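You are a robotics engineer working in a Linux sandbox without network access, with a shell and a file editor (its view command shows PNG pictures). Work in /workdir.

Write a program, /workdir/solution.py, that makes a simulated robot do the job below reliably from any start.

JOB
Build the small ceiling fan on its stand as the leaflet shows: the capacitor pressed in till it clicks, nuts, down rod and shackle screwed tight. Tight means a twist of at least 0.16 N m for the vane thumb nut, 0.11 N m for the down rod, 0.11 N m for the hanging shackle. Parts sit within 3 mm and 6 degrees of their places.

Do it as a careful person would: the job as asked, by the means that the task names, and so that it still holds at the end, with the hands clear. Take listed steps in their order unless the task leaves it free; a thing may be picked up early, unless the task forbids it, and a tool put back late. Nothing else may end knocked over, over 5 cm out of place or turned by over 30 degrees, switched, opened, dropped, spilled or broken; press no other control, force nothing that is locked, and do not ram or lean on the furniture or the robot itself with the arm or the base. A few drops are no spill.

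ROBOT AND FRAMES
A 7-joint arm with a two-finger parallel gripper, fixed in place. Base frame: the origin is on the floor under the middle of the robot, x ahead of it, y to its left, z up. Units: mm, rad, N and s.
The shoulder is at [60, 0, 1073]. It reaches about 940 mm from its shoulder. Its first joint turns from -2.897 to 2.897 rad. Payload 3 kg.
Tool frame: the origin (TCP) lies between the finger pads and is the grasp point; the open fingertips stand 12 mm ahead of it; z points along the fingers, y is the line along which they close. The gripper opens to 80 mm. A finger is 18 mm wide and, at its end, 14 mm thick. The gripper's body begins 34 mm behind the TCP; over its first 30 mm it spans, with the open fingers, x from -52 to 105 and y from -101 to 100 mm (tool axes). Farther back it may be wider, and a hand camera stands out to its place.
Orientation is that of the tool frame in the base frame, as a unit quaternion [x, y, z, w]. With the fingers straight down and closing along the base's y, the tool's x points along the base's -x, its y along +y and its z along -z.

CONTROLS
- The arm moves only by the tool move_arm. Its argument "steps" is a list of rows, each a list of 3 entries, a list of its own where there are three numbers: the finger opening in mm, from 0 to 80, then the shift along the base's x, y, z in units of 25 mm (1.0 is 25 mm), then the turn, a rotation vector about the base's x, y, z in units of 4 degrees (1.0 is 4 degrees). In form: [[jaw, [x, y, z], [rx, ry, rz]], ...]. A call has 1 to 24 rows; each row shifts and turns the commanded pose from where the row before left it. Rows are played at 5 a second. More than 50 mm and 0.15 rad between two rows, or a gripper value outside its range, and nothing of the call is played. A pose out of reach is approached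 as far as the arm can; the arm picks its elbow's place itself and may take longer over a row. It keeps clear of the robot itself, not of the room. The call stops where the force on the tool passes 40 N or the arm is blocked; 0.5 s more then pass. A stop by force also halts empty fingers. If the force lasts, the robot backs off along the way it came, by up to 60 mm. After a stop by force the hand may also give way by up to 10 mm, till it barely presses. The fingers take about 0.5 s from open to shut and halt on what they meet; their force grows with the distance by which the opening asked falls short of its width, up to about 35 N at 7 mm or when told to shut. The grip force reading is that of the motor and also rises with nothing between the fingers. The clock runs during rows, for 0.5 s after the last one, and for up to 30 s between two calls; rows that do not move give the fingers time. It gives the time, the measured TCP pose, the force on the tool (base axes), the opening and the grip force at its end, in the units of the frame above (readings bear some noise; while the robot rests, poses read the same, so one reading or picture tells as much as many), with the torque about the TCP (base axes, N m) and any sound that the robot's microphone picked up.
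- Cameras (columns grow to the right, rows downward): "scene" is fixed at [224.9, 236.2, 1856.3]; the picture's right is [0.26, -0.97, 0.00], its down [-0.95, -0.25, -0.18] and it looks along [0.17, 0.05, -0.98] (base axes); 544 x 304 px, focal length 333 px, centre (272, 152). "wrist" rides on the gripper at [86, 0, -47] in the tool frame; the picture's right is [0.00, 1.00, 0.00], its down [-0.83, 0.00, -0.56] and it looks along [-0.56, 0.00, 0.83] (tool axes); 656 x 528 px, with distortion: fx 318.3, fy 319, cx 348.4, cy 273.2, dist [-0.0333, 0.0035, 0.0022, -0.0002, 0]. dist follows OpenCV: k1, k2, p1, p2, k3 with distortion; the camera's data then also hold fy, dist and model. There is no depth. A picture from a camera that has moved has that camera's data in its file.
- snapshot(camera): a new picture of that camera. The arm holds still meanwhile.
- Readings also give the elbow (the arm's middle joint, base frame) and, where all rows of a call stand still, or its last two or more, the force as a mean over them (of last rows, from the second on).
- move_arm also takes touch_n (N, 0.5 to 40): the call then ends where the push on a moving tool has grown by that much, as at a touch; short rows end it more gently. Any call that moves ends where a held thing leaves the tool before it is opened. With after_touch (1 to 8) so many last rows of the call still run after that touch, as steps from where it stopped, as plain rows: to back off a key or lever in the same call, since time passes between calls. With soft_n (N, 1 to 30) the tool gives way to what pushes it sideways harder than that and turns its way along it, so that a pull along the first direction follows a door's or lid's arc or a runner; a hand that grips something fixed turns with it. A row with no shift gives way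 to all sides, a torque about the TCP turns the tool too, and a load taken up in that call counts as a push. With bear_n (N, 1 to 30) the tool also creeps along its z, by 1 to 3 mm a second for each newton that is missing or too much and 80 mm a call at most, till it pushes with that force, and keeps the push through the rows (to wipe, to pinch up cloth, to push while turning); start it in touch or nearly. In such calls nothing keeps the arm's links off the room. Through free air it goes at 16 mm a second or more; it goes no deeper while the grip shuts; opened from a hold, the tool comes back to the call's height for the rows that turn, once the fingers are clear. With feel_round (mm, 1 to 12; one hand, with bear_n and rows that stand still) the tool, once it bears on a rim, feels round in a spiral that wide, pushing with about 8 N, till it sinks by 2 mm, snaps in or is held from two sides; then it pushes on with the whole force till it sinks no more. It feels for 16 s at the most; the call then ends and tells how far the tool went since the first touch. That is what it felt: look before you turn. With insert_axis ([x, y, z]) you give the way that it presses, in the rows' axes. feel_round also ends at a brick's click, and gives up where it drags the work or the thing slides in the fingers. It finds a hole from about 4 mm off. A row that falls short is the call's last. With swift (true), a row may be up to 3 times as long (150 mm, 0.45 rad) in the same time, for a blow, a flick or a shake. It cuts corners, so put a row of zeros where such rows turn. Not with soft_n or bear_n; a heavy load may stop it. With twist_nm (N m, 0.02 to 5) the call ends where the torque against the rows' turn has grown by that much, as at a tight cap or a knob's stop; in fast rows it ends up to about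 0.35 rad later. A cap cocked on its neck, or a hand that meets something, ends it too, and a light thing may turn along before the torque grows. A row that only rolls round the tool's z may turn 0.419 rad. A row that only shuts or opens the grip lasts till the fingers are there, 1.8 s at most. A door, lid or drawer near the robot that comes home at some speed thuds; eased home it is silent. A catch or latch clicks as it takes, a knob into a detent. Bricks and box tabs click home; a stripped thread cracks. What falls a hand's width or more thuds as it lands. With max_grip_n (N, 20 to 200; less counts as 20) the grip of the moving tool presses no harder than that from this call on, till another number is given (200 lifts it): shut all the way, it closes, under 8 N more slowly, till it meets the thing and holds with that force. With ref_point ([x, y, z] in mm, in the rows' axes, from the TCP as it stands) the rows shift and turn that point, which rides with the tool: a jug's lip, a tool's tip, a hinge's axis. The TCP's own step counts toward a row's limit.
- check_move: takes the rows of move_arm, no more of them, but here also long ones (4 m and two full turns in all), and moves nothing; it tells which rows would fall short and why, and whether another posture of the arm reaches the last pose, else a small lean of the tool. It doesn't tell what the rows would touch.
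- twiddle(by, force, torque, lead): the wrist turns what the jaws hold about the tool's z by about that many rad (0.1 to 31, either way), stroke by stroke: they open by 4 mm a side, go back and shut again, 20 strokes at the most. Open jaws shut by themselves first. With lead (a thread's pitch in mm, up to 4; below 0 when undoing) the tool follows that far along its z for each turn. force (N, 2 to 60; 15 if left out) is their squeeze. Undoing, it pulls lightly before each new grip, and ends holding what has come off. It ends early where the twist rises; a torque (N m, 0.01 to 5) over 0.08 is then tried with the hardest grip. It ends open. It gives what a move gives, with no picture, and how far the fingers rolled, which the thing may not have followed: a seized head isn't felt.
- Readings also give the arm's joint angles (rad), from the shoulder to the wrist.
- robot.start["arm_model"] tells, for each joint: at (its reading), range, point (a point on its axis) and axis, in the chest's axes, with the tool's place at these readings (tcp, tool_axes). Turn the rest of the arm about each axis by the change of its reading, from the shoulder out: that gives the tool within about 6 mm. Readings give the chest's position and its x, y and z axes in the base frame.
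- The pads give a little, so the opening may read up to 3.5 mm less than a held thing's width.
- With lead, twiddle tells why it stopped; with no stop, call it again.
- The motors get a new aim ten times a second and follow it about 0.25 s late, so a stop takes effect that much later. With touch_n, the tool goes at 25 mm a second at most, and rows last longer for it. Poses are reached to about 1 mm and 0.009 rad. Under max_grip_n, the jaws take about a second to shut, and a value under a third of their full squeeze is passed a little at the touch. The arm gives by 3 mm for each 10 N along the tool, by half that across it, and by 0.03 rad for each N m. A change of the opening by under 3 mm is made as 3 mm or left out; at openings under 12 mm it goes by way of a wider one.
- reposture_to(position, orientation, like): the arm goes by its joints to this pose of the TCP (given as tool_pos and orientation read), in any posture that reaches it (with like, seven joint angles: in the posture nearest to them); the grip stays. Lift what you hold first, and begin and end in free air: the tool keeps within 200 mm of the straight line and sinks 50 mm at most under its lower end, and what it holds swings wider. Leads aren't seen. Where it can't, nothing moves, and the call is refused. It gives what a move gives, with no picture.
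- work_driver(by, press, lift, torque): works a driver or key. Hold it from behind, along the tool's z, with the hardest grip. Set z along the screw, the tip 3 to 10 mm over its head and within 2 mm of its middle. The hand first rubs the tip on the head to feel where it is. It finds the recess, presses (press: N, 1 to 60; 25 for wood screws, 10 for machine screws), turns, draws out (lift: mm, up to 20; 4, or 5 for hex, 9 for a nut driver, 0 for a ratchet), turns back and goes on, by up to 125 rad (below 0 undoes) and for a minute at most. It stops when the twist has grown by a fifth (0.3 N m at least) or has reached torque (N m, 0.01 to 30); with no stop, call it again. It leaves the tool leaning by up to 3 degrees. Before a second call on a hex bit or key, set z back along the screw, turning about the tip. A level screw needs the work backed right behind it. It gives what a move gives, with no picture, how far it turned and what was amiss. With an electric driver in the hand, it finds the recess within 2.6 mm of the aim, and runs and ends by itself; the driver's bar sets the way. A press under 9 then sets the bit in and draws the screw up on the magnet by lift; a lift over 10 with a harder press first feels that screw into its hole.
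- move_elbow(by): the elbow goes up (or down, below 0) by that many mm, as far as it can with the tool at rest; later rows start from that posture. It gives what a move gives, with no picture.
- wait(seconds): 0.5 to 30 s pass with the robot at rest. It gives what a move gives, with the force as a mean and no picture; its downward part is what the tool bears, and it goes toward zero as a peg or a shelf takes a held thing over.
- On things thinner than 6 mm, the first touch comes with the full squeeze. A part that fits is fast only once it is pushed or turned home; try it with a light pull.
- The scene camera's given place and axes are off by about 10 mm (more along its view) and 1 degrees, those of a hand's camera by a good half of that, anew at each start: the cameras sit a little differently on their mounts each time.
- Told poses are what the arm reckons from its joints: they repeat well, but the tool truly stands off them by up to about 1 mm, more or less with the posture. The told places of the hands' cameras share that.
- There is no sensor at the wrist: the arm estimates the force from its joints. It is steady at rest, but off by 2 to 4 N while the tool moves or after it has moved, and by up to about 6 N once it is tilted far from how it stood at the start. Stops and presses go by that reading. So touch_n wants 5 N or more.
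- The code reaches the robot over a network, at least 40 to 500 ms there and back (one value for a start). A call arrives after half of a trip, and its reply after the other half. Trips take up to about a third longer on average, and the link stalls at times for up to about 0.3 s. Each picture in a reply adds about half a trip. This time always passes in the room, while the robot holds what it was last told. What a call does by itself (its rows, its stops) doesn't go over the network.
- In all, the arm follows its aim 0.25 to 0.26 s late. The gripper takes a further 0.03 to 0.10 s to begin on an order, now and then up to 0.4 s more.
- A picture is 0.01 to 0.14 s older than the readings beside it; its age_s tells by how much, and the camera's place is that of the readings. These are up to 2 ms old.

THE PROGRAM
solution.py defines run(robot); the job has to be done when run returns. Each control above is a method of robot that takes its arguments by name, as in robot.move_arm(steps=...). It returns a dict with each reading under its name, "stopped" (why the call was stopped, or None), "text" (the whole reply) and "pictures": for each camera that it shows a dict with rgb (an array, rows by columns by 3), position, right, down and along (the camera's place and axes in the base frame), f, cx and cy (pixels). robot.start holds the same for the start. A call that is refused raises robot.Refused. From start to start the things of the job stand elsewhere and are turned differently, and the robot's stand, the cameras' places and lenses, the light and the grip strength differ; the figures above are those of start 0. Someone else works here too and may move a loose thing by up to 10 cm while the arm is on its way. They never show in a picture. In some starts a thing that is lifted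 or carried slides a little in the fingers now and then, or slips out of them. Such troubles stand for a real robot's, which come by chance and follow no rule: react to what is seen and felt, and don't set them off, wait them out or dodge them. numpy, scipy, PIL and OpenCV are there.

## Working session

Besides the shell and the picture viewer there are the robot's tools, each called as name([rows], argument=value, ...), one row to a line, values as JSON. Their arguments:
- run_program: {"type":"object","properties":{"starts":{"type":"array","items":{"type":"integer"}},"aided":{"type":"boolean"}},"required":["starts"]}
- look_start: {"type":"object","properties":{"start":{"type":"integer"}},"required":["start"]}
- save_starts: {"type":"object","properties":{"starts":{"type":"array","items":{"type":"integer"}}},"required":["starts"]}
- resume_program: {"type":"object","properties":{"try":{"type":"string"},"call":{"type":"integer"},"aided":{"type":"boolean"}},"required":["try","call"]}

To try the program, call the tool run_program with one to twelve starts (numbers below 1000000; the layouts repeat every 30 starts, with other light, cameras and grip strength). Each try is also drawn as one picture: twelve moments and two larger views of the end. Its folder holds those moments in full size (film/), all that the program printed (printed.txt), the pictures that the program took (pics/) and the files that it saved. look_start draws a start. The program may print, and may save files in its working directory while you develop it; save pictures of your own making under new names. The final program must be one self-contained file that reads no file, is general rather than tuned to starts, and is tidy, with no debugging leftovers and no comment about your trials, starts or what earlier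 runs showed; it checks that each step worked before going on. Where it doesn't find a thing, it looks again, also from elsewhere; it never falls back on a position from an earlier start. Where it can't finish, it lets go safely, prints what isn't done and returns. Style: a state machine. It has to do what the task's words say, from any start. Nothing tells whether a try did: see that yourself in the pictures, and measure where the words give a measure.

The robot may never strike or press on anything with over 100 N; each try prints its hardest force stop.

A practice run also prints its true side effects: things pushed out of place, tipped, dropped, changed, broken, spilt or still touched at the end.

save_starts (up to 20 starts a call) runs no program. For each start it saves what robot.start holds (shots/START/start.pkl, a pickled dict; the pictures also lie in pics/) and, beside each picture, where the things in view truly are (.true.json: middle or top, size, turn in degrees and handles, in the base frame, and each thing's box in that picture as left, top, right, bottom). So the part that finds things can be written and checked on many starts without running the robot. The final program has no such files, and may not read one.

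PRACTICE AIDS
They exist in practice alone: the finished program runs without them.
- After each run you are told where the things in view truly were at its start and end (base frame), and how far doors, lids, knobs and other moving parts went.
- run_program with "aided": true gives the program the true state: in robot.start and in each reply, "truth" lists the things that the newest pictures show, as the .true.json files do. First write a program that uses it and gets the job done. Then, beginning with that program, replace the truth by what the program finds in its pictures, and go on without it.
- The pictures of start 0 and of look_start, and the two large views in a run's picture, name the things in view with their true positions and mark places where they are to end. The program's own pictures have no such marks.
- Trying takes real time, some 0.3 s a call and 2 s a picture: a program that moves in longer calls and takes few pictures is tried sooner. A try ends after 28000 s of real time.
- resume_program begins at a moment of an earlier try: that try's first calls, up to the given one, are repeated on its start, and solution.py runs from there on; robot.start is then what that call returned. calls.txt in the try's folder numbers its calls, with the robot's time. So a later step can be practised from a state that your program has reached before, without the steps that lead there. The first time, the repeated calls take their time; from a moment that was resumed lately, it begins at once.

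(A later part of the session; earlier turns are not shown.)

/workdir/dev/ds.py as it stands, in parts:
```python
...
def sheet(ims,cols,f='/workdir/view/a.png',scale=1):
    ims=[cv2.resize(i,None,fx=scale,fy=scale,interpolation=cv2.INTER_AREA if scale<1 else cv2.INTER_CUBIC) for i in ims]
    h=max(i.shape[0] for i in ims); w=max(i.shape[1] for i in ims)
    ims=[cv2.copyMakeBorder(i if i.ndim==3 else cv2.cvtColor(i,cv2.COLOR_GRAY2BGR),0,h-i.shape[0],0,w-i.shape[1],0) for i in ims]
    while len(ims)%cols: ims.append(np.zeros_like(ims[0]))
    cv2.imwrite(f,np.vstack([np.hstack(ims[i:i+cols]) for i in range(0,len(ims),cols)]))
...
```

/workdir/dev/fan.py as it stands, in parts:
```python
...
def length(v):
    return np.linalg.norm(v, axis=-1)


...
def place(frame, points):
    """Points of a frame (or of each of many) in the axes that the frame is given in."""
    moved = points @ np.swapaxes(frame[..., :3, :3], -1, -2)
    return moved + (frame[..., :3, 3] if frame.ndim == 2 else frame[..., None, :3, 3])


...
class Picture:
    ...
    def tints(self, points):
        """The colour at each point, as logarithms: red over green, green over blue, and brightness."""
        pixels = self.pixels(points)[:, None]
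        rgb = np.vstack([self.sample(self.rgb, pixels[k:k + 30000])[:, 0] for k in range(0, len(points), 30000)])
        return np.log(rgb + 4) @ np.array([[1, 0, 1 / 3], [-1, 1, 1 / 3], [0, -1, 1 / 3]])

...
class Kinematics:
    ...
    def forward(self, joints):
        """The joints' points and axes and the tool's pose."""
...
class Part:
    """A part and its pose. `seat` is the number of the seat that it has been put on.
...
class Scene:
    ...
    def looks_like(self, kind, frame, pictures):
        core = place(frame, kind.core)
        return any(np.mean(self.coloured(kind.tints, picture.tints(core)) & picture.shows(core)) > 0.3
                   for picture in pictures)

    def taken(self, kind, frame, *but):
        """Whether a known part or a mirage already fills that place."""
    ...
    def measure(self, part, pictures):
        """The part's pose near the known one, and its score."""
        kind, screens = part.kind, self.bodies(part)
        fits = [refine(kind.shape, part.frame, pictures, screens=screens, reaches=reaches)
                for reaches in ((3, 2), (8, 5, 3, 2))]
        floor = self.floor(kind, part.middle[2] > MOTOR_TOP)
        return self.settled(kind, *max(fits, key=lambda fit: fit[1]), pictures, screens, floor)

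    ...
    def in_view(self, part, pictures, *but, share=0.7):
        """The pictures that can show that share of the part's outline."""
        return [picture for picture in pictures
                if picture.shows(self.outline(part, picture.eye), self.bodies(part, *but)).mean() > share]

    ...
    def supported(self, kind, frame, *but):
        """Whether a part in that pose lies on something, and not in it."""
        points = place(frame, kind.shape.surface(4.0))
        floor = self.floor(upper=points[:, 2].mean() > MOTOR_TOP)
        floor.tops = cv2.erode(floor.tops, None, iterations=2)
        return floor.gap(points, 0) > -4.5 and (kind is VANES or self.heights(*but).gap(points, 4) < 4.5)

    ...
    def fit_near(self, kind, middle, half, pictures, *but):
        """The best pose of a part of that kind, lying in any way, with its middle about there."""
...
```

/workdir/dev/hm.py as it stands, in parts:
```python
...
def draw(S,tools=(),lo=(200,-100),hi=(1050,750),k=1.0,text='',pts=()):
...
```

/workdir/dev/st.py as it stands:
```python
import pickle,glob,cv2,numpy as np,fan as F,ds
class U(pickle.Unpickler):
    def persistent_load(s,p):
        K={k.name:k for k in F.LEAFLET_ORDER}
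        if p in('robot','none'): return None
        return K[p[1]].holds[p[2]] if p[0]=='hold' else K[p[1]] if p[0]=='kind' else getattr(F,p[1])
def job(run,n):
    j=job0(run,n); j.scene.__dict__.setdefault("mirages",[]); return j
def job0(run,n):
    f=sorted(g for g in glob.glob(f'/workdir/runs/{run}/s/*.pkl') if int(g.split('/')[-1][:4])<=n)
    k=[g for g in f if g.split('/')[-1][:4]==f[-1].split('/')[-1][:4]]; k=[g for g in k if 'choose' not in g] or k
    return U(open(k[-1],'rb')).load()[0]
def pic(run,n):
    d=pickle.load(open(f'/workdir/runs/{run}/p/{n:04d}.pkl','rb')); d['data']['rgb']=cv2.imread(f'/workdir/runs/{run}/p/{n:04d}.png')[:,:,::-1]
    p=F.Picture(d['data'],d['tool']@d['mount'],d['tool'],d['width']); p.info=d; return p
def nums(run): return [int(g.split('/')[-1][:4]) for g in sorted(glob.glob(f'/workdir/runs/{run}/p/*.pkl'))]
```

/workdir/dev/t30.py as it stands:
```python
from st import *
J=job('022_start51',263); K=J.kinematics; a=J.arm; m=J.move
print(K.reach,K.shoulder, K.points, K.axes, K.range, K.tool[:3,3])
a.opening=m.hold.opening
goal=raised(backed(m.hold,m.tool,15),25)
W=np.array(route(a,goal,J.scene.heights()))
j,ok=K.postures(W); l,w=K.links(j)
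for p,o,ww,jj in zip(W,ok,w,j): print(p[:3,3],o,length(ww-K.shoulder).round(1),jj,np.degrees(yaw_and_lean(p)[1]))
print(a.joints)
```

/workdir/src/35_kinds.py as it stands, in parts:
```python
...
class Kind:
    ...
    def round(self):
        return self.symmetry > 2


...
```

```bash
cd /workdir; cat src/70_scene.py src/85_eyes.py
```

```text
# --------------------------------------------------------------- what is known of the table

@dataclasses.dataclass(eq=False)
class Part:
    """A part and its pose. `seat` is the number of the seat that it has been put on.

    It is `fast` once it has clicked or come tight there, and `done` once it has been seen in place.
    It is `inspected` once it has been measured from close by where it now lies, and `fresh` until
    that has first happened. `lettering` sums the signs that a capacitor's z points to its top.
    """

    kind: Kind
    frame: np.ndarray
    seat: int = None
    fast: bool = False
    done: bool = False
    fresh: bool = True
    inspected: bool = False
    lettering: float = 0.0
    tightenings: int = 0

    @property
    def middle(self):
        return place(self.frame, self.kind.shape.middle)


def cloud(bodies):
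    return [place(frame, shape.surface(1.4)) for shape, frame in bodies]


def spun(shape, frame, axis, angle):
    """The pose turned about one of its own axes, through the shape's middle."""
    return frame @ pose(shape.middle, about(axis, angle)) @ pose(-shape.middle)


def lettering(frame, picture):
    """How much more of the capacitor's print shows just over its middle than just under it."""
    angles, levels = circle(96), np.arange(4, 32.1, 0.5)
    points = place(frame, 9.85 * heading(angles)[:, None] + np.outer(levels, Z))
    brightness = np.log(picture.sample(picture.rgb, picture.pixels(points))[..., :2].sum(2) + 8)
    facing = np.sum(heading(angles) @ frame[:3, :3].T * unit(picture.eye - points[:, 28]), 1) > 0.3
    ink = np.clip(np.median(brightness, 1, keepdims=True) - brightness - 0.12, 0, 0.5)[facing].sum(0)
    return ink[np.abs(levels - 22.25) < 3.75].sum() - ink[np.abs(levels - 13.75) < 3.75].sum()


class Scene:
    """The motor, the boards, the leaflet and the parts, as last seen. `failed` are grips that did not work."""

    def __init__(self):
        self.motor, self.white = None, np.zeros(3)
        self.boards, self.pegs, self.leaflets, self.parts = [], [], [], []
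        self.lost_at, self.mirages, self.failed = [], [], []
        self.table, self.clutter = np.zeros((0, 3)), np.zeros((0, 3))

    def of_kind(self, kind):
        return [part for part in self.parts if part.kind is kind]

    def bodies(self, *but):
        """The motor and the parts: all that can hide a part."""
        return [(MOTOR, self.motor)] + [(part.kind.shape, part.frame) for part in self.parts if part not in but]

    def missing(self):
        return [kind for kind in EASIEST_SEEN_FIRST if len(self.of_kind(kind)) < len(kind.seats)]

    def loose(self):
        return [part for part in self.parts if part.seat is None]

    def free_seats(self, kind):
        return sorted(set(range(len(kind.seats))) - {part.seat for part in self.of_kind(kind)})

    def heights(self, *but, wary=False, vanes=False, motor=True):
        """The height map. A wary one reckons with each missing part standing anywhere.

        With `vanes`, it is as it will be when all the vanes are on.
        """
        fixtures = [(shape, frame) for shape, frames in
                    ((BOARD, self.boards), (BOARD_RESTS, self.boards[:1]), (BOARD_PEG, self.pegs),
                     (LEAFLET, self.leaflets), (VANE, self.motor @ ARMS if vanes else ())) for frame in frames]
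        heights = HeightMap([self.clutter, *cloud(fixtures + self.bodies(*but)[0 if motor else 1:])])
        for kind in self.missing() if wary else ():
            heights.tops = np.maximum(heights.tops, np.float32(VANE_RESTS + 2 * kind.shape.middle[2]))
        return heights

    def seat(self, kind, number):
        return self.motor @ kind.seats[number]

    def move_motor(self, frame):
        for part in self.parts:
            if part.seat is not None:
                part.frame = frame @ inverse(self.motor) @ part.frame
        self.motor = frame

    def floor(self, kind=None, upper=False):
        """The heights at which a part of that kind lies: table, boards, stand and motor; if `upper`, also the vanes."""
        boards = [(BOARD, raised(board, (kind is VANES) * (VANE_RESTS - BOARD_TOP))) for board in self.boards]
        vanes = [(VANE, part.frame) for part in self.of_kind(VANES) if upper and part.seat is not None]
        return HeightMap(cloud(boards + vanes + [(MOTOR_AND_FEET, self.motor)]))

    def mark_pegs(self):
        """The vanes lie along their board's x. The other board has a peg under the rod and one at the next corner."""
        along = sum((vane.frame[:3, 0] for vane in self.of_kind(VANES)), np.zeros(3))
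        self.boards[0] = max(self.boards[0] @ turns(4), key=lambda board: board[:3, 0] @ along)
        corners = self.boards[1] @ turns(4) @ pose((85, 85, 0))
        under_rod = [k for k in range(4) for rod in self.of_kind(RODS) if length((corners[k] - rod.frame)[:3, 3]) < 10]
        self.pegs = list(corners[[under_rod[0], under_rod[0] - 1]] if under_rod else corners)

    def coloured(self, limits, tints):
        tints = tints - self.white
        return ((tints > limits[0]) & (tints < limits[1])).all(-1)

    def looks_like(self, kind, frame, pictures):
        core = place(frame, kind.core)
        return any(np.mean(self.coloured(kind.tints, picture.tints(core)) & picture.shows(core)) > 0.3
                   for picture in pictures)

    def taken(self, kind, frame, *but):
        """Whether a known part or a mirage already fills that place."""
        own = place(frame, kind.shape.surface(4.0))[::3]
        for part in self.parts + [mirage for mirage in self.mirages if mirage.kind is kind and not but]:
            if part not in but and length(part.middle - place(frame, kind.shape.middle)) < 150:
                close = length(own[:, None] - place(part.frame, part.kind.shape.surface(4.0))[::3]) < 4
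                if max(close.any(0).mean(), close.any(1).mean()) > 0.3:
                    return True
        return False

    def likely_spots(self, kind, spots, pictures):
        """The spots on the floors that are free of loose parts and near something of the kind's colour."""
        known, found = HeightMap(cloud((part.kind.shape, part.frame) for part in self.loose())), []
        for lowest, floor in ((0, self.floor(kind)), (MOTOR_TOP + 1, self.floor(upper=True))):
            level = spots + np.outer(floor.under(spots) - spots[:, 2], Z)
            probes = level + min(kind.shape.middle[2], 25 if kind.shape.radius > 40 else 12) * Z
            likely = np.zeros(floor.SIZE, np.uint8)
            for picture in pictures:
                likely[floor.cells(probes[self.coloured(kind.tints, picture.tints(probes)) & picture.shows(probes)])] = 1
            likely = cv2.dilate(likely, None, iterations=6)[floor.cells(spots)] > 0
            found.append(level[likely & (level[:, 2] > lowest) & (known.gap(level[:, None], 6) >= 0)])
        return np.vstack(found)

    def find(self, kind, spots, pictures):
        """Add the parts of a kind that are not yet known and show over the spots. Faint ones come last."""
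        shape, faint = kind.shape, []
        for rough in search(shape, kind.attitudes, self.likely_spots(kind, spots, pictures), pictures, 3,
                            20 if kind is NUTS else 8, apart=min(shape.radius, 35), screens=self.bodies()):
            if kind in self.missing() and not self.taken(kind, rough):
                frame, score = self.fit_near(kind, place(rough, shape.middle), 6, pictures)
                if self.believable(kind, frame, score - 0.1, pictures):
                    self.parts.append(Part(kind, frame))
                else:
                    faint.append((frame, score))
        for frame, score in sorted(faint, key=lambda fit: -fit[1]):
            if kind in self.missing() and self.believable(kind, frame, score, pictures):
                self.parts.append(Part(kind, frame))

    def measure(self, part, pictures):
        """The part's pose near the known one, and its score."""
        kind, screens = part.kind, self.bodies(part)
        fits = [refine(kind.shape, part.frame, pictures, screens=screens, reaches=reaches)
                for reaches in ((3, 2), (8, 5, 3, 2))]
        floor = self.floor(kind, part.middle[2] > MOTOR_TOP)
        return self.settled(kind, *max(fits, key=lambda fit: fit[1]), pictures, screens, floor)

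    def confirm(self, part, pictures):
        """Measure a part again. Tells whether it still shows about where it was."""
        frame, score = self.measure(part, pictures)
        found = self.believable(part.kind, frame, score, pictures, part)
        part.frame = frame if found else part.frame
        return found

    @staticmethod
    def outline(part, eye):
        return place(part.frame, part.kind.shape.edges(place(inverse(part.frame), eye))[0][::3])

    def in_view(self, part, pictures, *but, share=0.7):
        """The pictures that can show that share of the part's outline."""
        return [picture for picture in pictures
                if picture.shows(self.outline(part, picture.eye), self.bodies(part, *but)).mean() > share]

    def glimpse(self, part, picture):
        """The part's pose and score by one picture, taking its height and tilt as known."""
        return refine(part.kind.shape, part.frame, [picture], ABOUT_THERE, self.bodies(part))

    def forget(self, part, mirage=False):
        """Strike a part off. A mirage is one that does not bear a closer look; it is not taken for a part again."""
        self.parts.remove(part)
        self.lost_at.append(part.middle)
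        self.mirages += [part] * mirage

    def review(self, pictures, centre, radius):
        """Measure the loose parts near a point again; forget those that the pictures should show and do not."""
        for part in self.loose():
            showing = self.in_view(part, pictures) if length((part.middle - centre)[:2]) < radius else []
            if len(showing) == 1 and self.glimpse(part, showing[0])[1] < 0.7 * part.kind.least_score:
                self.forget(part)
            elif len(showing) > 1 and not part.inspected and not self.confirm(part, showing):
                self.forget(part)

    def supported(self, kind, frame, *but):
        """Whether a part in that pose lies on something, and not in it."""
        points = place(frame, kind.shape.surface(4.0))
        floor = self.floor(upper=points[:, 2].mean() > MOTOR_TOP)
        floor.tops = cv2.erode(floor.tops, None, iterations=2)
        return floor.gap(points, 0) > -4.5 and (kind is VANES or self.heights(*but).gap(points, 4) < 4.5)

    def believable(self, kind, frame, score, pictures, *but):
        if score < kind.least_score or self.taken(kind, frame, *but):
            return False
        showing = self.in_view(Part(kind, frame), pictures, *but, share=0.35)
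        return (len(showing) >= min(len(pictures), 2) and self.looks_like(kind, frame, showing)
                and self.supported(kind, frame, *but))

    def fit_near(self, kind, middle, half, pictures, *but):
        """The best pose of a part of that kind, lying in any way, with its middle about there."""
        shape, screens, floor = kind.shape, self.bodies(*but), self.floor(kind, middle[2] > MOTOR_TOP)
        levels = np.unique(floor.under(patch(middle, 12, 12, [0])).round())
        frames = search(shape, kind.attitudes, patch(middle, half, 2, levels), pictures, 1.5, 3)
        frame, score = best_fit(shape, frames, pictures, screens=screens, reaches=(4, 3, 2))
        if score < 0.8 * kind.least_score:
            return frame, score
        rival = spun(shape, frame, X, np.pi) if kind.round else spun(shape, frame, Z, np.pi / 2)
        frame, score = best_fit(shape, [frame, rival], pictures, screens=screens, reaches=(4, 3, 2))
        return self.settled(kind, frame, score, pictures, screens, floor)

    @staticmethod
    def settled(kind, frame, score, pictures, screens, floor):
        """The pose squared up and set down on the floor, if that fits the pictures about as well."""
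        shape = kind.shape
        quarters = turn(swing(frame[2, :3], np.round(frame[2, :3]))).T if not kind.round else None
        axes = frame[:3, :3] @ quarters if not kind.round else stood(unit(frame[:3, 2] * (
            (0, 0, 1) if abs(frame[2, 2]) > 0.7 else (1, 1, 0))))
        square = pose(place(frame, shape.middle), axes) @ pose(-shape.middle)
        gap = floor.gap(place(square, shape.surface(4.0)), 0)
        if abs(gap) < 4.5 and length(swing(axes[:, 2], frame[:3, 2])) < 9 * DEG:
            square, square_score = refine(shape, raised(square, -gap), pictures, STANDING, screens)
            if square_score > score - 0.07:
                return square, square_score
        return frame, score


# -------------------------------------------------------------------------- looking about

class Lookout:
    """Takes the wrist camera round the table and keeps the scene up to date."""

    ALL_ROUND = ((180, 25), (90, 25), (0, 12), (-90, 25))
    MOTOR_VIEWS = ((180, 0, 230), (90, 35, 190), (0, 25, 190), (-90, 35, 190), (180, 55, 190), (180, 30, 160))
    CLOSE_SIDES = ((120, 32), (-120, 32), (180, 45), (60, 30), (-60, 30), (0, 25), (180, 0), (90, 50), (-90, 50))
    TALLEST = TABLE + 270

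    def __init__(self, arm, scene):
        self.arm, self.scene, self.overviews = arm, scene, []
        self.shoulder = arm.kinematics.shoulder

    def look(self, target, distance, sides, heights):
        """Pictures of a point from sides given as (degrees round from the far side, degrees of slant)."""
        pictures = []
        for azimuth, slant in sides:
            tool = viewpoint(self.arm, heights, target, distance,
                             bearing(target - self.shoulder) + azimuth * DEG, slant * DEG)
            if tool is not None:
                self.arm.travel(tool, heights)
                pictures.append(self.arm.picture())
        return pictures

    def within_reach(self, spots):
        distance = length((spots - self.shoulder)[:, :2])
        return spots[(distance > 280) & (distance < 1000)]

    def guess_motor(self):
        """Where the fixed camera seems to show the motor, and the score."""
        data = self.arm.robot.snapshot(camera="scene")["pictures"]["scene"]
        picture = Picture(data, told_camera(data))
        spots = self.within_reach(patch(self.shoulder, 1000, 8, [TABLE]))
        frames = search(MOTOR, about(Z, circle(20) / 3), spots[picture.shows(spots)], [picture], 5, 8, apart=60)
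        return best_fit(MOTOR, frames, [picture], STANDING, reaches=(3, 2))

    def find_motor(self):
        """Find the motor and the leaflet roughly, from high up. The arm steps aside if it is in the way."""
        heights = HeightMap([], self.TALLEST)
        facing = bearing(self.arm.position - self.shoulder)
        for aside in (0.8, -0.8, 1.5, -1.5, 0):
            guess, score = self.guess_motor()
            if score > 0.6:
                self.overviews = self.look(guess[:3, 3] - 72 * Z, 520, [(180, 15)], heights)
                frames = search(MOTOR, about(Z, circle(30) / 3), patch(guess[:3, 3], 72, 4, [TABLE]), self.overviews, 4, 3)
                motor, score = best_fit(MOTOR, frames, self.overviews, spring((10, 10, 10), (0.01, 0.01, 0.3)))
                if score > 0.5:
                    break
            turned = np.clip(facing + aside, -2.2, 2.2)
            self.arm.travel(pose(self.shoulder + 450 * heading(turned) + 60 * Z, pointing_down(turned)), heights)
        else:
            raise Trouble("the motor does not show")
        self.scene.motor = raised(levelled(motor), MOTOR_TOP - motor[2, 3])
        for side in (0.6, -0.6):
            beside = self.shoulder + about(Z, side) @ (guess[:3, 3] - self.shoulder) * 0.96
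            self.overviews += self.look(np.r_[beside[:2], TABLE], 520, [(180, 15)], heights)
        self.find_leaflet(spare=30)

    def find_leaflet(self, spare=0.0):
        """Enter the leaflet, `spare` nearer than it shows. Unseen, it is reckoned with all along the back."""
        motor = self.scene.motor[:3, 3] - 72 * Z
        outward = bearing(motor - self.shoulder)
        spots = patch(motor + 250 * heading(outward), 240, 6, [TABLE])
        frames = search(LEAFLET, about(Z, outward + np.arange(-50, 51, 2) * DEG), spots, self.overviews, 5, 6)
        frame, score = best_fit(LEAFLET, frames, self.overviews, STANDING, self.scene.bodies(), reaches=(8, 5, 3, 2))
        assumed = pose(motor, about(Z, outward)) @ pose([(150, -200, 0), (150, 200, 0)])
        self.scene.leaflets = [frame @ pose(-spare * X)] if score > 0.55 else list(assumed)

    def measure_motor(self):
        """Measure the motor closely, and with it the camera's place on the hand and the colour of white."""
        scene, pictures = self.scene, []
        heights = scene.heights()
        heights.tops = np.maximum(heights.tops, np.float32(TABLE + 180) * (
            length(grid(*map(np.arange, heights.SIZE)) - np.array(heights.cells(scene.motor[:3, 3])))
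            .reshape(heights.SIZE) > 190 / heights.CELL))
        for azimuth, slant, distance in self.MOTOR_VIEWS:
            pictures += self.look(scene.motor[:3, 3], distance, [(azimuth, slant)], heights)
        frame, score = calibrate(MOTOR, scene.motor, pictures)
        if score < 0.55 or len(pictures) < 4:
            raise Trouble("the motor does not show")
        frame = best_fit(MOTOR, frame @ turns(3), pictures, STANDING)[0]
        scene.motor = calibrate(MOTOR, frame, pictures, reaches=(3, 2))[0]
        self.arm.mount = inverse(pictures[0].tool) @ pictures[0].camera
        scene.white = np.median(np.vstack([picture.tints(place(frame, ring(62, 0))) for picture in pictures]), 0)
        for picture in self.overviews:
            picture.camera = picture.tool @ self.arm.mount
        self.find_leaflet()

    def find_boards(self):
        """Find the two boards, the vanes' first, and the bare table."""
        scene, pictures = self.scene, self.overviews
        spots = self.within_reach(patch(scene.motor[:3, 3], 600, 6, [TABLE]))
        spots = spots[np.abs(length(spots - scene.motor[:3, 3]) - 400) < 190]
        fits = [refine(BOARD, frame, pictures, STANDING)
                for frame in search(BOARD, about(Z, circle(30) / 4), spots, pictures, 5, 5, apart=200)]
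        wooden = [(frame, score) for frame, score in fits if score > 0.5 and self.share(frame, WOOD) > 0.5]
        if len(wooden) < 2:
            raise Trouble("the boards do not show")
        boards = [frame for frame, _ in sorted(wooden, key=lambda fit: -fit[1])[:2]]
        scene.boards = sorted(boards, key=lambda board: -self.share(board, RED_BROWN))
        self.map_table(self.within_reach(patch(scene.motor[:3, 3], 700, 5, [TABLE])))

    def share(self, board, tints):
        """The share of a board's top that has such a colour."""
        spots = place(board, patch((0, 0), 110, 5, [0]))
        return np.concatenate([self.scene.coloured(tints, picture.tints(spots)[picture.shows(spots)])
                               for picture in self.overviews]).mean()

    def map_table(self, spots):
        """Note which spots of a grid are bare table, by its colour round the stand.

        Whatever lies past the vanes' board is no part of the job, and is kept clear of as clutter.
        """
        scene, motor = self.scene, self.scene.motor[:3, 3]
        sample = place(scene.motor, np.vstack([radius * heading(circle(3)) - 72 * Z for radius in (130, 140)]))
        colour = np.median(self.overviews[0].tints(sample), 0)
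        alike = np.any([(np.abs(picture.tints(spots) - colour) < (0.1, 0.16, 1.2)).all(1) & picture.shows(spots)
                        for picture in self.overviews], 0)
        cells = tuple(np.round((spots - spots.min(0))[:, :2] / 5).astype(int).T)
        bare = np.zeros([index.max() + 1 for index in cells], np.uint8)
        bare[cells] = alike
        inland = cv2.distanceTransform(np.pad(bare, 1), cv2.DIST_L2, 3)[1:-1, 1:-1][cells]
        scene.table = spots[(inland > 8) & (cells[0] % 5 == 0) & (cells[1] % 5 == 0)]
        local = place(inverse(scene.boards[0]), spots)
        past = (np.abs(local[:, :2]).max(1) > 135) & (length(local) < 350) & (
            length(spots - motor) > length(scene.boards[0][:3, 3] - motor) + 60)
        scene.clutter = spots[past & ~alike] + 22 * Z

    def survey(self, centre, kinds, half=210, sides=ALL_ROUND):
        """Look over the table round a point: correct or forget the loose parts there, and find new ones."""
        scene = self.scene
        pictures = self.look(centre, 330, sides, scene.heights(wary=True))
        scene.review(pictures, centre, half)
        for kind in scene.missing():
            if kind in kinds and pictures:
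                scene.find(kind, self.within_reach(patch(centre, half, 4, [TABLE])), pictures)
        return pictures

    def survey_boards(self):
        vanes, others = (board[:3, 3] for board in self.scene.boards)
        self.survey(others, EASIEST_SEEN_FIRST[1:])
        self.survey(vanes, [VANES], 150, [(120, 20), (-120, 20)])
        self.scene.mark_pegs()

    def follow_motor(self):
        """Measure the motor again, also if it has been moved."""
        scene = self.scene
        pictures = self.look(scene.motor[:3, 3], 330, self.ALL_ROUND, HeightMap([], self.TALLEST))
        frame, score = refine(MOTOR, scene.motor, pictures, STANDING, scene.bodies()[1:], reaches=(8, 5, 3, 2))
        if score < 0.55:
            frames = search(MOTOR, about(Z, circle(30) / 3), patch(scene.motor[:3, 3], 140, 4, [TABLE]), pictures, 3, 3)
            frames = [raised(frame, MOTOR_TOP - frame[2, 3]) @ third for frame in frames for third in turns(3)]
            frame, score = best_fit(MOTOR, frames, pictures, STANDING)
        if score < 0.4:
            raise Trouble("the motor does not show")
        scene.move_motor(frame)

    def close_views(self, part):
        """Pictures of a part from close by, each from another side from which it is not hidden."""
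        scene, heights, eyes = self.scene, self.scene.heights(), []
        for least_shown, (azimuth, slant) in itertools.product((0.75, 0.4), self.CLOSE_SIDES):
            tool = viewpoint(self.arm, heights, part.middle, 150 + part.kind.shape.radius,
                             bearing(part.middle - self.shoulder) + azimuth * DEG, slant * DEG)
            if tool is None:
                continue
            eye = (tool @ self.arm.mount)[:3, 3]
            apart = all(unit(eye - part.middle) @ unit(other - part.middle) < np.cos(28 * DEG) for other in eyes)
            if apart and unhidden(scene.outline(part, eye), eye, scene.bodies(part)).mean() > least_shown:
                eyes.append(eye)
                self.arm.travel(tool, heights)
                yield self.arm.picture()

    def inspect(self, part):
        """Measure a loose part closely, or forget it. A first look from higher up shows if things were moved."""
        scene, kind, known = self.scene, part.kind, len(self.scene.parts)
        scene.review(self.look(part.middle, 320, [(180, 15)], scene.heights()), part.middle, 220)
        if len(scene.parts) < known:
            return
        views = self.close_views(part)
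        pictures = list(itertools.islice(views, 2))
        fits = [scene.measure(part, pictures), scene.fit_near(kind, part.middle, 6, pictures, part)] if pictures else []
        frame, score = max(fits[:1] if kind is CAPACITORS else fits, key=lambda fit: fit[1], default=(None, 0.0))
        if not scene.believable(kind, frame, score, pictures, part):
            scene.forget(part, mirage=part.fresh)
            return
        part.frame, part.inspected, part.fresh = frame, True, False
        if kind is CAPACITORS:
            part.lettering += sum(lettering(frame, picture) for picture in pictures)
            while abs(part.lettering) < 6 and (picture := next(views, None)):
                part.lettering += lettering(scene.glimpse(part, picture)[0], picture)
            if part.lettering < 0:
                part.frame, part.lettering = spun(kind.shape, frame, X, np.pi), -part.lettering
        scene.review(pictures, part.middle, 130)

    def on_fan(self, part):
        """Where a part that was put on its seat shows, at any height on the way down, or None."""
        scene, kind = self.scene, part.kind
        part.frame = pose(scene.seat(kind, part.seat)[:3, 3], part.frame[:3, :3])
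        pictures = list(itertools.islice(self.close_views(part), 2))
        frame, score = refine(MOTOR, scene.motor, pictures, ABOUT_THERE, scene.bodies()[1:])
        if score > 0.5 and not kind.slides and kind is not SHACKLES:
            scene.move_motor(frame)
        seat, screens = scene.seat(kind, part.seat), scene.bodies(part)
        spins = turns(36)[:18] if kind is SHACKLES else turns(1)
        for levels in ([0.0], np.arange(2, kind.entry + 3, 2)):
            frames = np.concatenate([raised(seat, level) @ spins for level in levels])
            rough = match(kind.shape, frames[:, :3, :3], place(frames, kind.shape.middle[None]), pictures, 1.5)
            frame, score = best_fit(kind.shape, frames[np.argsort(-rough[:, 0])[:3]], pictures, SEATED, screens)
            if score > kind.least_score and scene.looks_like(kind, frame, pictures):
                return frame
        return None
```

```bash
cd /workdir; grep -v "^    " runs/022_start54/log.txt | cut -c1-150 | awk 'NR>18' | grep -v "REGAIN\|RECOVER" | head -60; cat dev/ds.py
```

```text
152 t=373 cpu=66 INSPECT thumb nut [718. 240. 755.] t0
158 t=387 cpu=67 TAKE thumb nut [718. 240. 755.] t0 H0 lean 12/12 cost 0.5 seat 2 let 0
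167 t=400 cpu=67 FIT thumb nut [718. 240. 755.] t0
176 t=412 cpu=67 TIGHTEN thumb nut [651. 386. 831.] t0
188 t=632 cpu=68 CHECK thumb nut [651. 386. 831.] t0
193 t=643 cpu=68 INSPECT thumb nut [532. 106. 748.] t14
200 t=660 cpu=70 TAKE thumb nut [532. 106. 749.] t16 H0 lean 8/16 cost 2.2 seat 0 let 0
209 t=675 cpu=70 FIT thumb nut [532. 106. 749.] t16
218 t=688 cpu=70 TIGHTEN thumb nut [525. 348. 831.] t0
230 t=871 cpu=70 CHECK thumb nut [525. 348. 831.] t0
!! no thumb nut can be taken
242 t=903 cpu=73 SEEK 
!! no thumb nut can be taken
276 t=1007 cpu=100 SEEK 
!! no thumb nut can be taken
349 t=1244 cpu=168 SEEK 
!! no thumb nut can be taken
416 t=1462 cpu=232 SEEK 
453 t=1574 cpu=274 INSPECT down rod [830.  95. 833.] t0
459 t=1600 cpu=278 TAKE down rod [830.  95. 832.] t0 H0 lean 12/12 cost 5.3 seat None let 0
468 t=1616 cpu=278 SET_ASIDE down rod [830.  95. 832.] t0
472 t=1627 cpu=278 INSPECT thumb nut [895.  96. 748.] t16
480 t=1647 cpu=279 TAKE thumb nut [895.  96. 748.] t16 H0 lean 20/36 cost 4.0 seat 1 let 0
!! take: a pose is out of reach
!! regain: a pose is out of reach
503 t=1700 cpu=284 INSPECT thumb nut [895.  96. 748.] t17
511 t=1721 cpu=285 TAKE thumb nut [895.  96. 748.] t16 H0 lean 20/36 cost 4.0 seat 1 let 0
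!! take: a pose is out of reach
!! regain: a pose is out of reach
534 t=1774 cpu=289 INSPECT thumb nut [895.  96. 749.] t17
542 t=1795 cpu=290 TAKE thumb nut [895.  96. 748.] t16 H0 lean 20/36 cost 4.0 seat 1 let 0
!! take: a pose is out of reach
!! regain: a pose is out of reach
546 t=1803 cpu=290 LEAVE 
not done: 1 x thumb nut
not done: 1 x capacitor
not done: 1 x down rod
not done: 1 x motor canopy
not done: 1 x sleeve
not done: 1 x ceiling canopy
not done: 1 x shackle
END setbacks 26 calls 548 cpu 290 MB 322 done 5
import pickle,glob,cv2,numpy as np
np.set_printoptions(precision=2,suppress=True,linewidth=200)
def starts(): return sorted({int(f.split('_start')[1].split('/')[0]) for f in glob.glob('/workdir/runs/*/set.pkl')})
def load(s): return pickle.load(open(sorted(glob.glob(f'/workdir/runs/*_start{s}/set.pkl'))[-1],'rb'))
def sheet(ims,cols,f='/workdir/view/a.png',scale=1):
    ims=[cv2.resize(i,None,fx=scale,fy=scale,interpolation=cv2.INTER_AREA if scale<1 else cv2.INTER_CUBIC) for i in ims]
    h=max(i.shape[0] for i in ims); w=max(i.shape[1] for i in ims)
    ims=[cv2.copyMakeBorder(i if i.ndim==3 else cv2.cvtColor(i,cv2.COLOR_GRAY2BGR),0,h-i.shape[0],0,w-i.shape[1],0) for i in ims]
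    while len(ims)%cols: ims.append(np.zeros_like(ims[0]))
    cv2.imwrite(f,np.vstack([np.hstack(ims[i:i+cols]) for i in range(0,len(ims),cols)]))
def bgr(p): return np.ascontiguousarray(p['data']['rgb'][:,:,::-1])
def label(im,t): cv2.putText(im,t,(4,16),0,.5,(0,255,255),1); return im
import fan as F
def pics(d,tag,mount=None):
    return [F.Picture(p['data'],p['tool']@(F.CAMERA_MOUNT if mount is None else mount),p['tool'],p['width']) for p in d['pics'] if p['tag']==tag]
def draw(p,things,size=None,S=1,text=''):
    uv=[]
    for sh,M in things:
        P=F.place(M,sh.edges(F.place(F.inverse(M),p.eye))[0]); uv.append(p.pixels(P[p.shows(P)]))
    uv=np.vstack(uv) if uv else np.zeros((0,2))
    im=(255*(p.rgb[:,:,::-1]/255.)**.7).astype('u1'); o=np.zeros(2)
    if size and len(uv):
        m=((uv.min(0)+uv.max(0))/2).astype(int); h=int(np.ptp(uv,axis=0).max()/2*1.1+8)
        im=cv2.copyMakeBorder(im,h,h,h,h,0)[m[1]:m[1]+2*h,m[0]:m[0]+2*h]; o=m-h; S=size/(2*h)
    im=cv2.resize(im,(size,size) if size else None,fx=S,fy=S,interpolation=cv2.INTER_CUBIC)
    for q in (uv-o+.5)*S-.5: cv2.circle(im,tuple((q*16).astype(int).tolist()),16,(255,0,255),-1,cv2.LINE_AA,4)
    return label(im,text)
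```

```bash
cd /workdir/dev; sed -i 's/^import pickle,glob,cv2,numpy as np,fan as F,ds$/import pickle,glob,cv2,numpy as np,fan as F,ds\nfrom fan import */' st.py; OMP_NUM_THREADS=1 python t30.py; cat > t31.py <<'E'
from st import *
run='022_start53'
J=job(run,349); S=J.scene; part=J.move.part
ps=[pic(run,n) for n in nums(run) if 349<n<=356]
print([n for n in nums(run) if 349<n<=356],part.frame)
k=part.kind
ims=[]
for p in ps: ims.append(ds.draw(p,[(k.shape,part.frame)]))
P=ps[1:]
for f,sc in (S.measure(part,P),S.fit_near(k,part.middle,6,P,part)):
    sh=S.in_view(Part(k,f),P,part,share=.35)
    print(place(f,k.shape.middle),f[:3,2],sc,k.least_score,S.taken(k,f,part),len(sh),S.looks_like(k,f,sh),S.supported(k,f,part))
    for p in P: print(np.median(p.tints(place(f,k.core)),0)-S.white,k.tints)
ds.sheet(ims,3,scale=.8)
E
OMP_NUM_THREADS=1 python t31.py
```

```text
719.3356664839816 [  59.9    0.  1072.9] [[  59.9    0.  1072.9]
 [  59.9    0.  1072.9]
 [-159.3   -1.7 1300.5]
 [-100.7  -16.3 1356.8]
 [ 282.5  -54.4 1279.6]
 [ 282.5  -54.4 1279.6]
 [ 370.5  -60.5 1172.8]] [[ 0.    0.    1.  ]
 [-0.01  1.    0.  ]
 [-0.69 -0.01  0.72]
 [ 0.12  0.98  0.13]
 [ 0.92 -0.06 -0.4 ]
 [ 0.07  1.    0.  ]
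 [ 0.    0.   -1.  ]] [[-2.86  2.86]
 [-1.73  1.73]
 [-2.86  2.86]
 [ 0.1   3.04]
 [-2.86  2.86]
 [-0.58  3.12]
 [-3.65  2.08]] [ 370.7  -60.4 1072.8]
[773.1 377.3 844.2] True 672.0 [ 0.49  0.99  0.    1.2  -0.    0.7  -1.45] [  6.67 -12.8    0.  ]
[788.95 365.42 839.93] True 685.8 [ 0.46  1.05  0.    1.08  0.02  0.78 -1.38] [  6.61 -10.98   0.  ]
[801.88 355.01 835.66] True 697.6 [ 0.44  1.12  0.    0.96  0.05  0.86 -1.31] [ 6.75 -9.32  0.  ]
[812.05 346.47 831.39] True 707.5 [ 0.42  1.19  0.    0.83  0.07  0.94 -1.23] [ 7.15 -7.78  0.  ]
[819.57 340.12 827.12] True 715.4 [ 0.41  1.28  0.    0.68  0.09  1.03 -1.16] [ 7.77 -6.38  0.  ]
[824.51 336.27 822.85] False 719.3 [ 0.39  1.38  0.    0.49  0.12  1.13 -1.09] [ 8.61 -5.11  0.  ]
[826.91 335.15 818.58] False 719.0 [ 0.39  1.43  0.    0.4   0.14  1.18 -1.03] [ 9.64 -3.95  0.  ]
[826.7  336.93 814.3 ] False 715.2 [ 0.38  1.52  0.    0.25  0.16  1.24 -0.97] [10.84 -2.88  0.  ]
[823.8  341.72 810.03] False 711.1 [ 0.39  1.24  0.    0.77  0.21  1.02 -0.96] [12.19 -1.83  0.  ]
[818.   349.55 805.76] False 719.3 [ 0.39  1.43  0.    0.44  0.23  1.17 -0.89] [13.68 -0.77  0.  ]
[809.08 360.34 801.49] False 719.2 [ 0.4   1.45  0.    0.42  0.26  1.18 -0.85] [15.28  0.38  0.  ]
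[796.75 373.93 797.22] False 707.7 [ 0.41  1.73  0.    0.1   0.3   1.23 -0.81] [22.06 -9.46  0.  ]
[796.75 373.93 797.22] False 707.7 [ 0.41  1.73  0.    0.1   0.3   1.23 -0.81] [22.06 -9.46  0.  ]
[ 0.22  1.04  0.41  1.18 -0.48  0.75 -1.23]
[352, 354, 356] [[  0.87  -0.5   -0.   699.3 ]
 [  0.5    0.87  -0.   -92.71]
 [  0.     0.     1.   739.9 ]
 [  0.     0.     0.     1.  ]]
[698.56 -92.62 824.5 ] [ 0. -0.  1.] 0.6509626756082358 0.5 False 2 False True
[-0.2   0.17 -1.7 ] ((-0.12, -0.15, -1.8), (0.15, 0.45, 9))
[-0.21 -0.   -1.7 ] ((-0.12, -0.15, -1.8), (0.15, 0.45, 9))
[698.57 -92.6  824.5 ] [0. 0. 1.] 0.6525348218654387 0.5 False 2 False True
[-0.2   0.17 -1.7 ] ((-0.12, -0.15, -1.8), (0.15, 0.45, 9))
[-0.21 -0.   -1.7 ] ((-0.12, -0.15, -1.8), (0.15, 0.45, 9))
```

View /workdir/view/a.png

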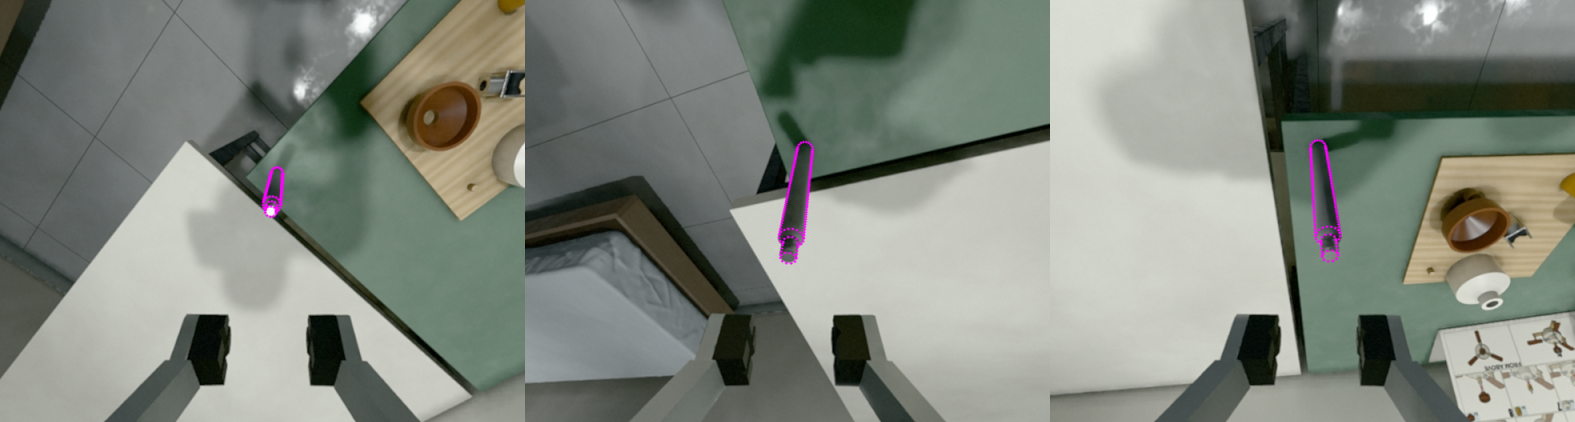

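```bash
cd /workdir/dev; cat ../src/10_geometry.py ../src/35_kinds.py; cat > t32.py <<'E'
from st import *
for run in ('022_start51','022_start30'):
    J=job(run,263); K=J.kinematics
    p,a,t=K.forward(np.zeros((1,7))); print(p[0]-K.shoulder,a[0].round(4),t[0],K.shoulder)
E
OMP_NUM_THREADS=1 python t32.py
```

```text
# ---------------------------------------------------------------------------- geometry

X, Y, Z = np.eye(3)
DEG = np.pi / 180
inverse = np.linalg.inv


def length(v):
    return np.linalg.norm(v, axis=-1)


def unit(v):
    v = np.asarray(v, float)
    return v / np.maximum(length(v), 1e-9)[..., None]


def turn(vector):
    """The rotation matrix of a rotation vector (or of each of many)."""
    vector = np.asarray(vector, float)
    return Rotation.from_rotvec(vector.reshape(-1, 3)).as_matrix().reshape(vector.shape + (3,))


def turn_vector(axes):
    return Rotation.from_matrix(axes).as_rotvec()


def about(axis, angle):
    return turn(np.multiply.outer(angle, axis))


def heading(angle):
    return np.stack([np.cos(angle), np.sin(angle), np.zeros_like(angle)], -1)


def bearing(v):
    return np.arctan2(v[..., 1], v[..., 0])


def wrap(angle, middle=0.0):
    return (angle - middle + np.pi) % (2 * np.pi) - np.pi + middle


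def circle(count):
    return np.arange(count) * 2 * np.pi / count


def sphere(count):
    """Evenly spread unit vectors, from straight up to straight down."""
    z = np.linspace(1, -1, count)
    return heading(np.arange(count) * 2.39996) * np.sqrt(1 - z * z)[:, None] + np.outer(z, Z)


def swing(start, end):
    """The rotation vector that takes one direction to another by the shortest way."""
    axis = np.cross(start, end)
    angle = np.arctan2(length(axis), np.sum(start * end, -1))
    return unit(axis + 1e-7 * X) * angle[..., None]


def stood(direction):
    """Axes with z along the direction and a level y."""
    return about(Z, bearing(direction)) @ about(Y, np.arccos(np.clip(direction[..., 2], -1, 1)))


def pose(position=(0, 0, 0), axes=np.eye(3)):
    position, axes = np.asarray(position, float), np.asarray(axes, float)
    out = np.zeros(np.broadcast_shapes(position.shape[:-1], axes.shape[:-2]) + (4, 4))
    out[..., :3, :3], out[..., :3, 3], out[..., 3, 3] = axes, position, 1
    return out


def turns(count):
    return pose(axes=about(Z, circle(count)))


def place(frame, points):
    """Points of a frame (or of each of many) in the axes that the frame is given in."""
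    moved = points @ np.swapaxes(frame[..., :3, :3], -1, -2)
    return moved + (frame[..., :3, 3] if frame.ndim == 2 else frame[..., None, :3, 3])


def raised(frame, by):
    return pose(np.multiply.outer(by, Z)) @ frame


def tilt(frame):
    return np.arccos(np.clip(frame[..., 2, 2], -1, 1))


def levelled(frame):
    return pose(frame[:3, 3], turn(swing(frame[:3, 2], Z)) @ frame[:3, :3])


def grid(*ranges):
    return np.stack(np.meshgrid(*ranges, indexing="ij"), -1).reshape(-1, len(ranges))


def steps_along(start, end, spacing):
    """The middles of equal pieces of a line, and the length of a piece."""
    span = length(end - start)
    count = max(1, int(np.ceil(span / spacing)))
    return start + np.outer((np.arange(count) + 0.5) / count, end - start), span / count


# ------------------------------------------------------------------- the kinds of parts

@dataclasses.dataclass(frozen=True, eq=False)
class Hold:
    """A place where the pads take a part, in the part's frame.

    They close along y, turned about z by one of the `spins`. The fingers point down the part's z,
    or lean from that by an angle within `leans`. A hold on a `wall` has one finger inside the part.
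    An `endwise` hold closes along z. A `makeshift` hold only serves to move the part elsewhere.
    """

    centre: tuple
    width: float
    spins: tuple = (0,)
    leans: tuple = (-180, 176)
    wall: bool = False
    endwise: bool = False
    makeshift: bool = False

    @property
    def opening(self):
        return self.width + 9


@dataclasses.dataclass(frozen=True)
class Thread:
    """A thread's pitch, the twist in N m that makes it tight, and the TCP's height and squeeze for turning it."""

    pitch: float
    tight: float
    height: float
    squeeze: float = 15.0


@dataclasses.dataclass(frozen=True, eq=False)
class Kind:
    """A kind of part: how it looks and may lie, where it is held, and how it is fitted.

    The colour at its `core` points lies within `tints`. It is the same after a turn about z by a
    `symmetry`th of a circle. `seats` are its places in the motor's frame. It meets the top of its
    `carrier` at `entry` over its seat and goes freely down to `rest`. It is held `peek` to one side
    to let the camera see the carrier.
    """

    name: str
    shape: Shape
    core: np.ndarray
    tints: tuple
    attitudes: np.ndarray
    holds: tuple
    seats: np.ndarray
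    carrier: Shape
    entry: float
    rest: float = 0.0
    thread: Thread = None
    peek: float = 0.0
    snaps: bool = False
    slides: bool = False
    reversible: bool = False
    symmetry: int = 24
    least_score: float = 0.55

    @property
    def round(self):
        return self.symmetry > 2


def ring(radius, *heights):
    return np.vstack([radius * heading(circle(10)) + height * Z for height in heights])


def by_its_ends(height, leans=(0, 0)):
    return Hold((0, 0, height / 2), height, leans=leans, endwise=True, makeshift=True)


def on_axis(height):
    return pose([height * Z])


WOOD = ((0.05, 0.12, -9), (2, 9, 9))
RED_BROWN = ((0.2, 0.1, -9), (2, 9, 9))
BROWN = ((0.4, 0.6, -9), (2, 9, 9))
YELLOW = ((-0.1, 1.3, -9), (0.5, 9, 9))
BLACK = ((-9, -9, -9), (9, 9, -2.1))
WHITE = ((-0.09, -0.15, -0.9), (0.09, 0.15, 9))
GREY = ((-0.12, -0.15, -1.8), (0.15, 0.45, 9))
STEEL = ((-0.35, -0.3, -9), (0.3, 0.8, 9))

FLAT = about(Z, circle(120))
ANY_WAY = stood(np.vstack([sphere(170), heading(circle(24))]))
UP_OR_FLAT = stood(np.vstack([Z, heading(circle(120))]))
ANY_WAY_AND_SPIN = (ANY_WAY[:, None] @ about(Z, circle(6) / 2)).reshape(-1, 3, 3)

VANES = Kind("vane", VANE, grid(np.arange(150.0, 240, 15), [-12.0, 12.0], [8.5]), RED_BROWN, FLAT,
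             (Hold((100, 0, 7), 22, (0, 180), (-44, 44)), Hold((66, 0, 8), 22, (0, 180), (-44, 44)),
              *(Hold((x, 0, 8), 41.2 + x / 16, (0, 180), (-44, 44), makeshift=True) for x in (140, 185, 230))),
             ARMS, MOTOR, entry=17.5, peek=22, symmetry=1, least_score=0.6)
NUTS = Kind("thumb nut", NUT, ring(8, 9, 13), STEEL, ANY_WAY, (Hold((0, 0, 9), 24.6), by_its_ends(14)),
            ARMS @ pose((STUD_AT, 0, 6)), MOTOR, entry=11.5, rest=6, thread=Thread(1.0, 0.16, 19), least_score=0.58)
CAPACITORS = Kind("capacitor", CAPACITOR, ring(4, 10, 26), YELLOW, ANY_WAY, (Hold((0, 0, 27), 19.7), by_its_ends(36)),
                  pose([SOCKET_AT * X]), MOTOR, entry=7.4, rest=7, snaps=True)
RODS = Kind("down rod", ROD, ring(3, 30, 75, 120), GREY, UP_OR_FLAT,
            (Hold((0, 0, 141), 17.6), *(Hold((0, 0, z), 17.6, leans=(44, 136), makeshift=True) for z in (80, 30))),
            on_axis(0), MOTOR, entry=15.5, rest=10, thread=Thread(1.5, 0.11, 147, squeeze=30), least_score=0.5)
MOTOR_CANOPIES = Kind("motor canopy", MOTOR_CANOPY, ring(28, 25, 42), WHITE, ANY_WAY,
                      (Hold((0, 0, 63), 32), Hold((0, 41.8, 4), 3.7, (0, 180), (140, 220), wall=True)),
                      on_axis(0), ROD, entry=117, slides=True)
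SLEEVES = Kind("sleeve", SLEEVE, ring(11, 10, 22), YELLOW, ANY_WAY, (Hold((0, 0, 24), 28), by_its_ends(30)),
               on_axis(68), ROD, entry=101, slides=True, reversible=True)
CEILING_CANOPIES = Kind("ceiling canopy", CEILING_CANOPY, ring(25, 25, 38), BROWN, ANY_WAY,
                        (Hold((0, 36.6, 43), 4.1, (0, 180), (-40, 40), wall=True),
                         Hold((0, 0, 4), 30, leans=(120, 240))),
                        on_axis(98), ROD, entry=71, slides=True)
SHACKLES = Kind("shackle", SHACKLE, grid([-9.0, 9], [-6.0, 0, 6], [30.0, 36, 42]), BLACK, ANY_WAY_AND_SPIN,
                (Hold((0, 0, 37), 29.6), Hold((0, 0, 21), 25, spins=(90,)), by_its_ends(50, (0, 176))),
                on_axis(155), ROD, entry=14, rest=8, thread=Thread(1.5, 0.11, 44), symmetry=2, least_score=0.5)
LEAFLET_ORDER = (VANES, NUTS, CAPACITORS, RODS, MOTOR_CANOPIES, SLEEVES, CEILING_CANOPIES, SHACKLES)
EASIEST_SEEN_FIRST = (VANES, MOTOR_CANOPIES, CEILING_CANOPIES, RODS, SLEEVES, CAPACITORS, SHACKLES, NUTS)


[[  0.     0.     0.  ]
 [  0.     0.     0.  ]
 [ -0.02   0.01 316.  ]
 [ 82.54  -0.03 315.98]
 [  0.13  -0.02 699.99]
 [  0.13  -0.02 699.99]
 [-87.86  -0.02 806.97]] [[ 0.  0.  1.]
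 [ 0.  1.  0.]
 [ 0.  0.  1.]
 [-0.  1. -0.]
 [ 0.  0.  1.]
 [-0.  1. -0.]
 [ 0.  0.  1.]] [[   1.     -0.      0.    -27.95]
 [   0.      1.      0.      0.03]
 [  -0.     -0.      1.   1979.87]
 [   0.      0.      0.      1.  ]] [  59.9    0.  1072.9]
[[  0.     0.     0.  ]
 [  0.     0.     0.  ]
 [  0.05   0.01 316.03]
 [ 82.48  -0.   315.96]
 [ -0.02   0.07 699.99]
 [ -0.02   0.07 699.99]
 [-87.93   0.06 807.03]] [[ 0.  0.  1.]
 [ 0.  1.  0.]
 [ 0. -0.  1.]
 [ 0.  1. -0.]
 [ 0.  0.  1.]
 [ 0.  1. -0.]
 [ 0.  0.  1.]] [[   1.      0.      0.    -28.  ]
 [  -0.      1.      0.      0.13]
 [  -0.     -0.      1.   1980.13]
 [   0.      0.      0.      1.  ]] [  60.     0.  1073.1]
```

```bash
cd /workdir/dev; cat ed.py; cat > t32.py <<'E'
from st import *
for n in (264,266,268,270,298,300,302,304,334):
    J=job('022_start51',n); K=J.kinematics
    p,a,t=K.forward(J.arm.joints[None]); print(n,J.arm.joints,length(p[0,5]-K.shoulder))
E
OMP_NUM_THREADS=1 python t32.py; grep -n "postures\|\.step(\|\.roll(" ../src/*.py
```

```text
def sub(f,a,b,n=1):
    f='/workdir/src/'+f; s=open(f).read(); assert s.count(a)>=1,(f,a); open(f,'w').write(s.replace(a,b,n))
def between(f,a,b,new):
    f='/workdir/src/'+f; s=open(f).read(); i=s.index(a); j=s.index(b,i); open(f,'w').write(s[:i]+new+s[j:])
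264 [ 0.3   1.43  0.34  0.43 -0.25  1.16 -1.03] 719.2461231204371
266 [ 0.34  1.23  0.22  0.43 -0.1   1.34 -1.03] 719.2213337713581
268 [ 0.34  1.19  0.21  0.41 -0.09  1.4  -1.03] 719.0866581696348
270 [ 0.33  1.13  0.21  0.45 -0.09  1.42 -1.03] 719.3108315695197
298 [ 0.37  1.43  0.22  0.41 -0.16  1.15 -0.99] 719.0674479506794
300 [ 0.38  1.2   0.14  0.45 -0.07  1.33 -0.99] 719.3162633399886
302 [ 0.39  1.16  0.1   0.46 -0.03  1.36 -1.  ] 719.3272221339723
304 [ 0.39  1.15  0.1   0.45 -0.03  1.39 -0.99] 719.3073582872943
334 [ 0.37  1.41  0.19  0.44 -0.13  1.13 -0.98] 719.2852792005937
../src/20_shapes.py:23:        return zip(self.outline, np.roll(self.outline, -1, 0))
../src/50_arm.py:50:    def postures(self, tools):
../src/50_arm.py:54:        joints[:, 0], joints[:, 6] = bearing(tools[:, :3, 3] - self.shoulder), -self.roll(tools)
../src/50_arm.py:56:            joints, error = self.step(joints, pose(tools[:, :3, 3], pointing_down(yaw, share * lean)))
../src/50_arm.py:60:        """Whether the postures keep that far from the joints' stops, a straight wrist and a stretched arm."""
../src/50_arm.py:155:        highest = self.kinematics.forward(self.kinematics.postures(self.tool[None])[0])[0][0, 3, 2]
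../src/50_arm.py:168:                like=kinematics.postures(tool[None])[0][0].tolist()))
../src/60_world.py:51:    last = kinematics.postures(goal[None])[0][0]
../src/60_world.py:78:    joints, reached = arm.kinematics.postures(tools)
../src/80_planner.py:59:    joints, reached = kinematics.postures(tools)
```

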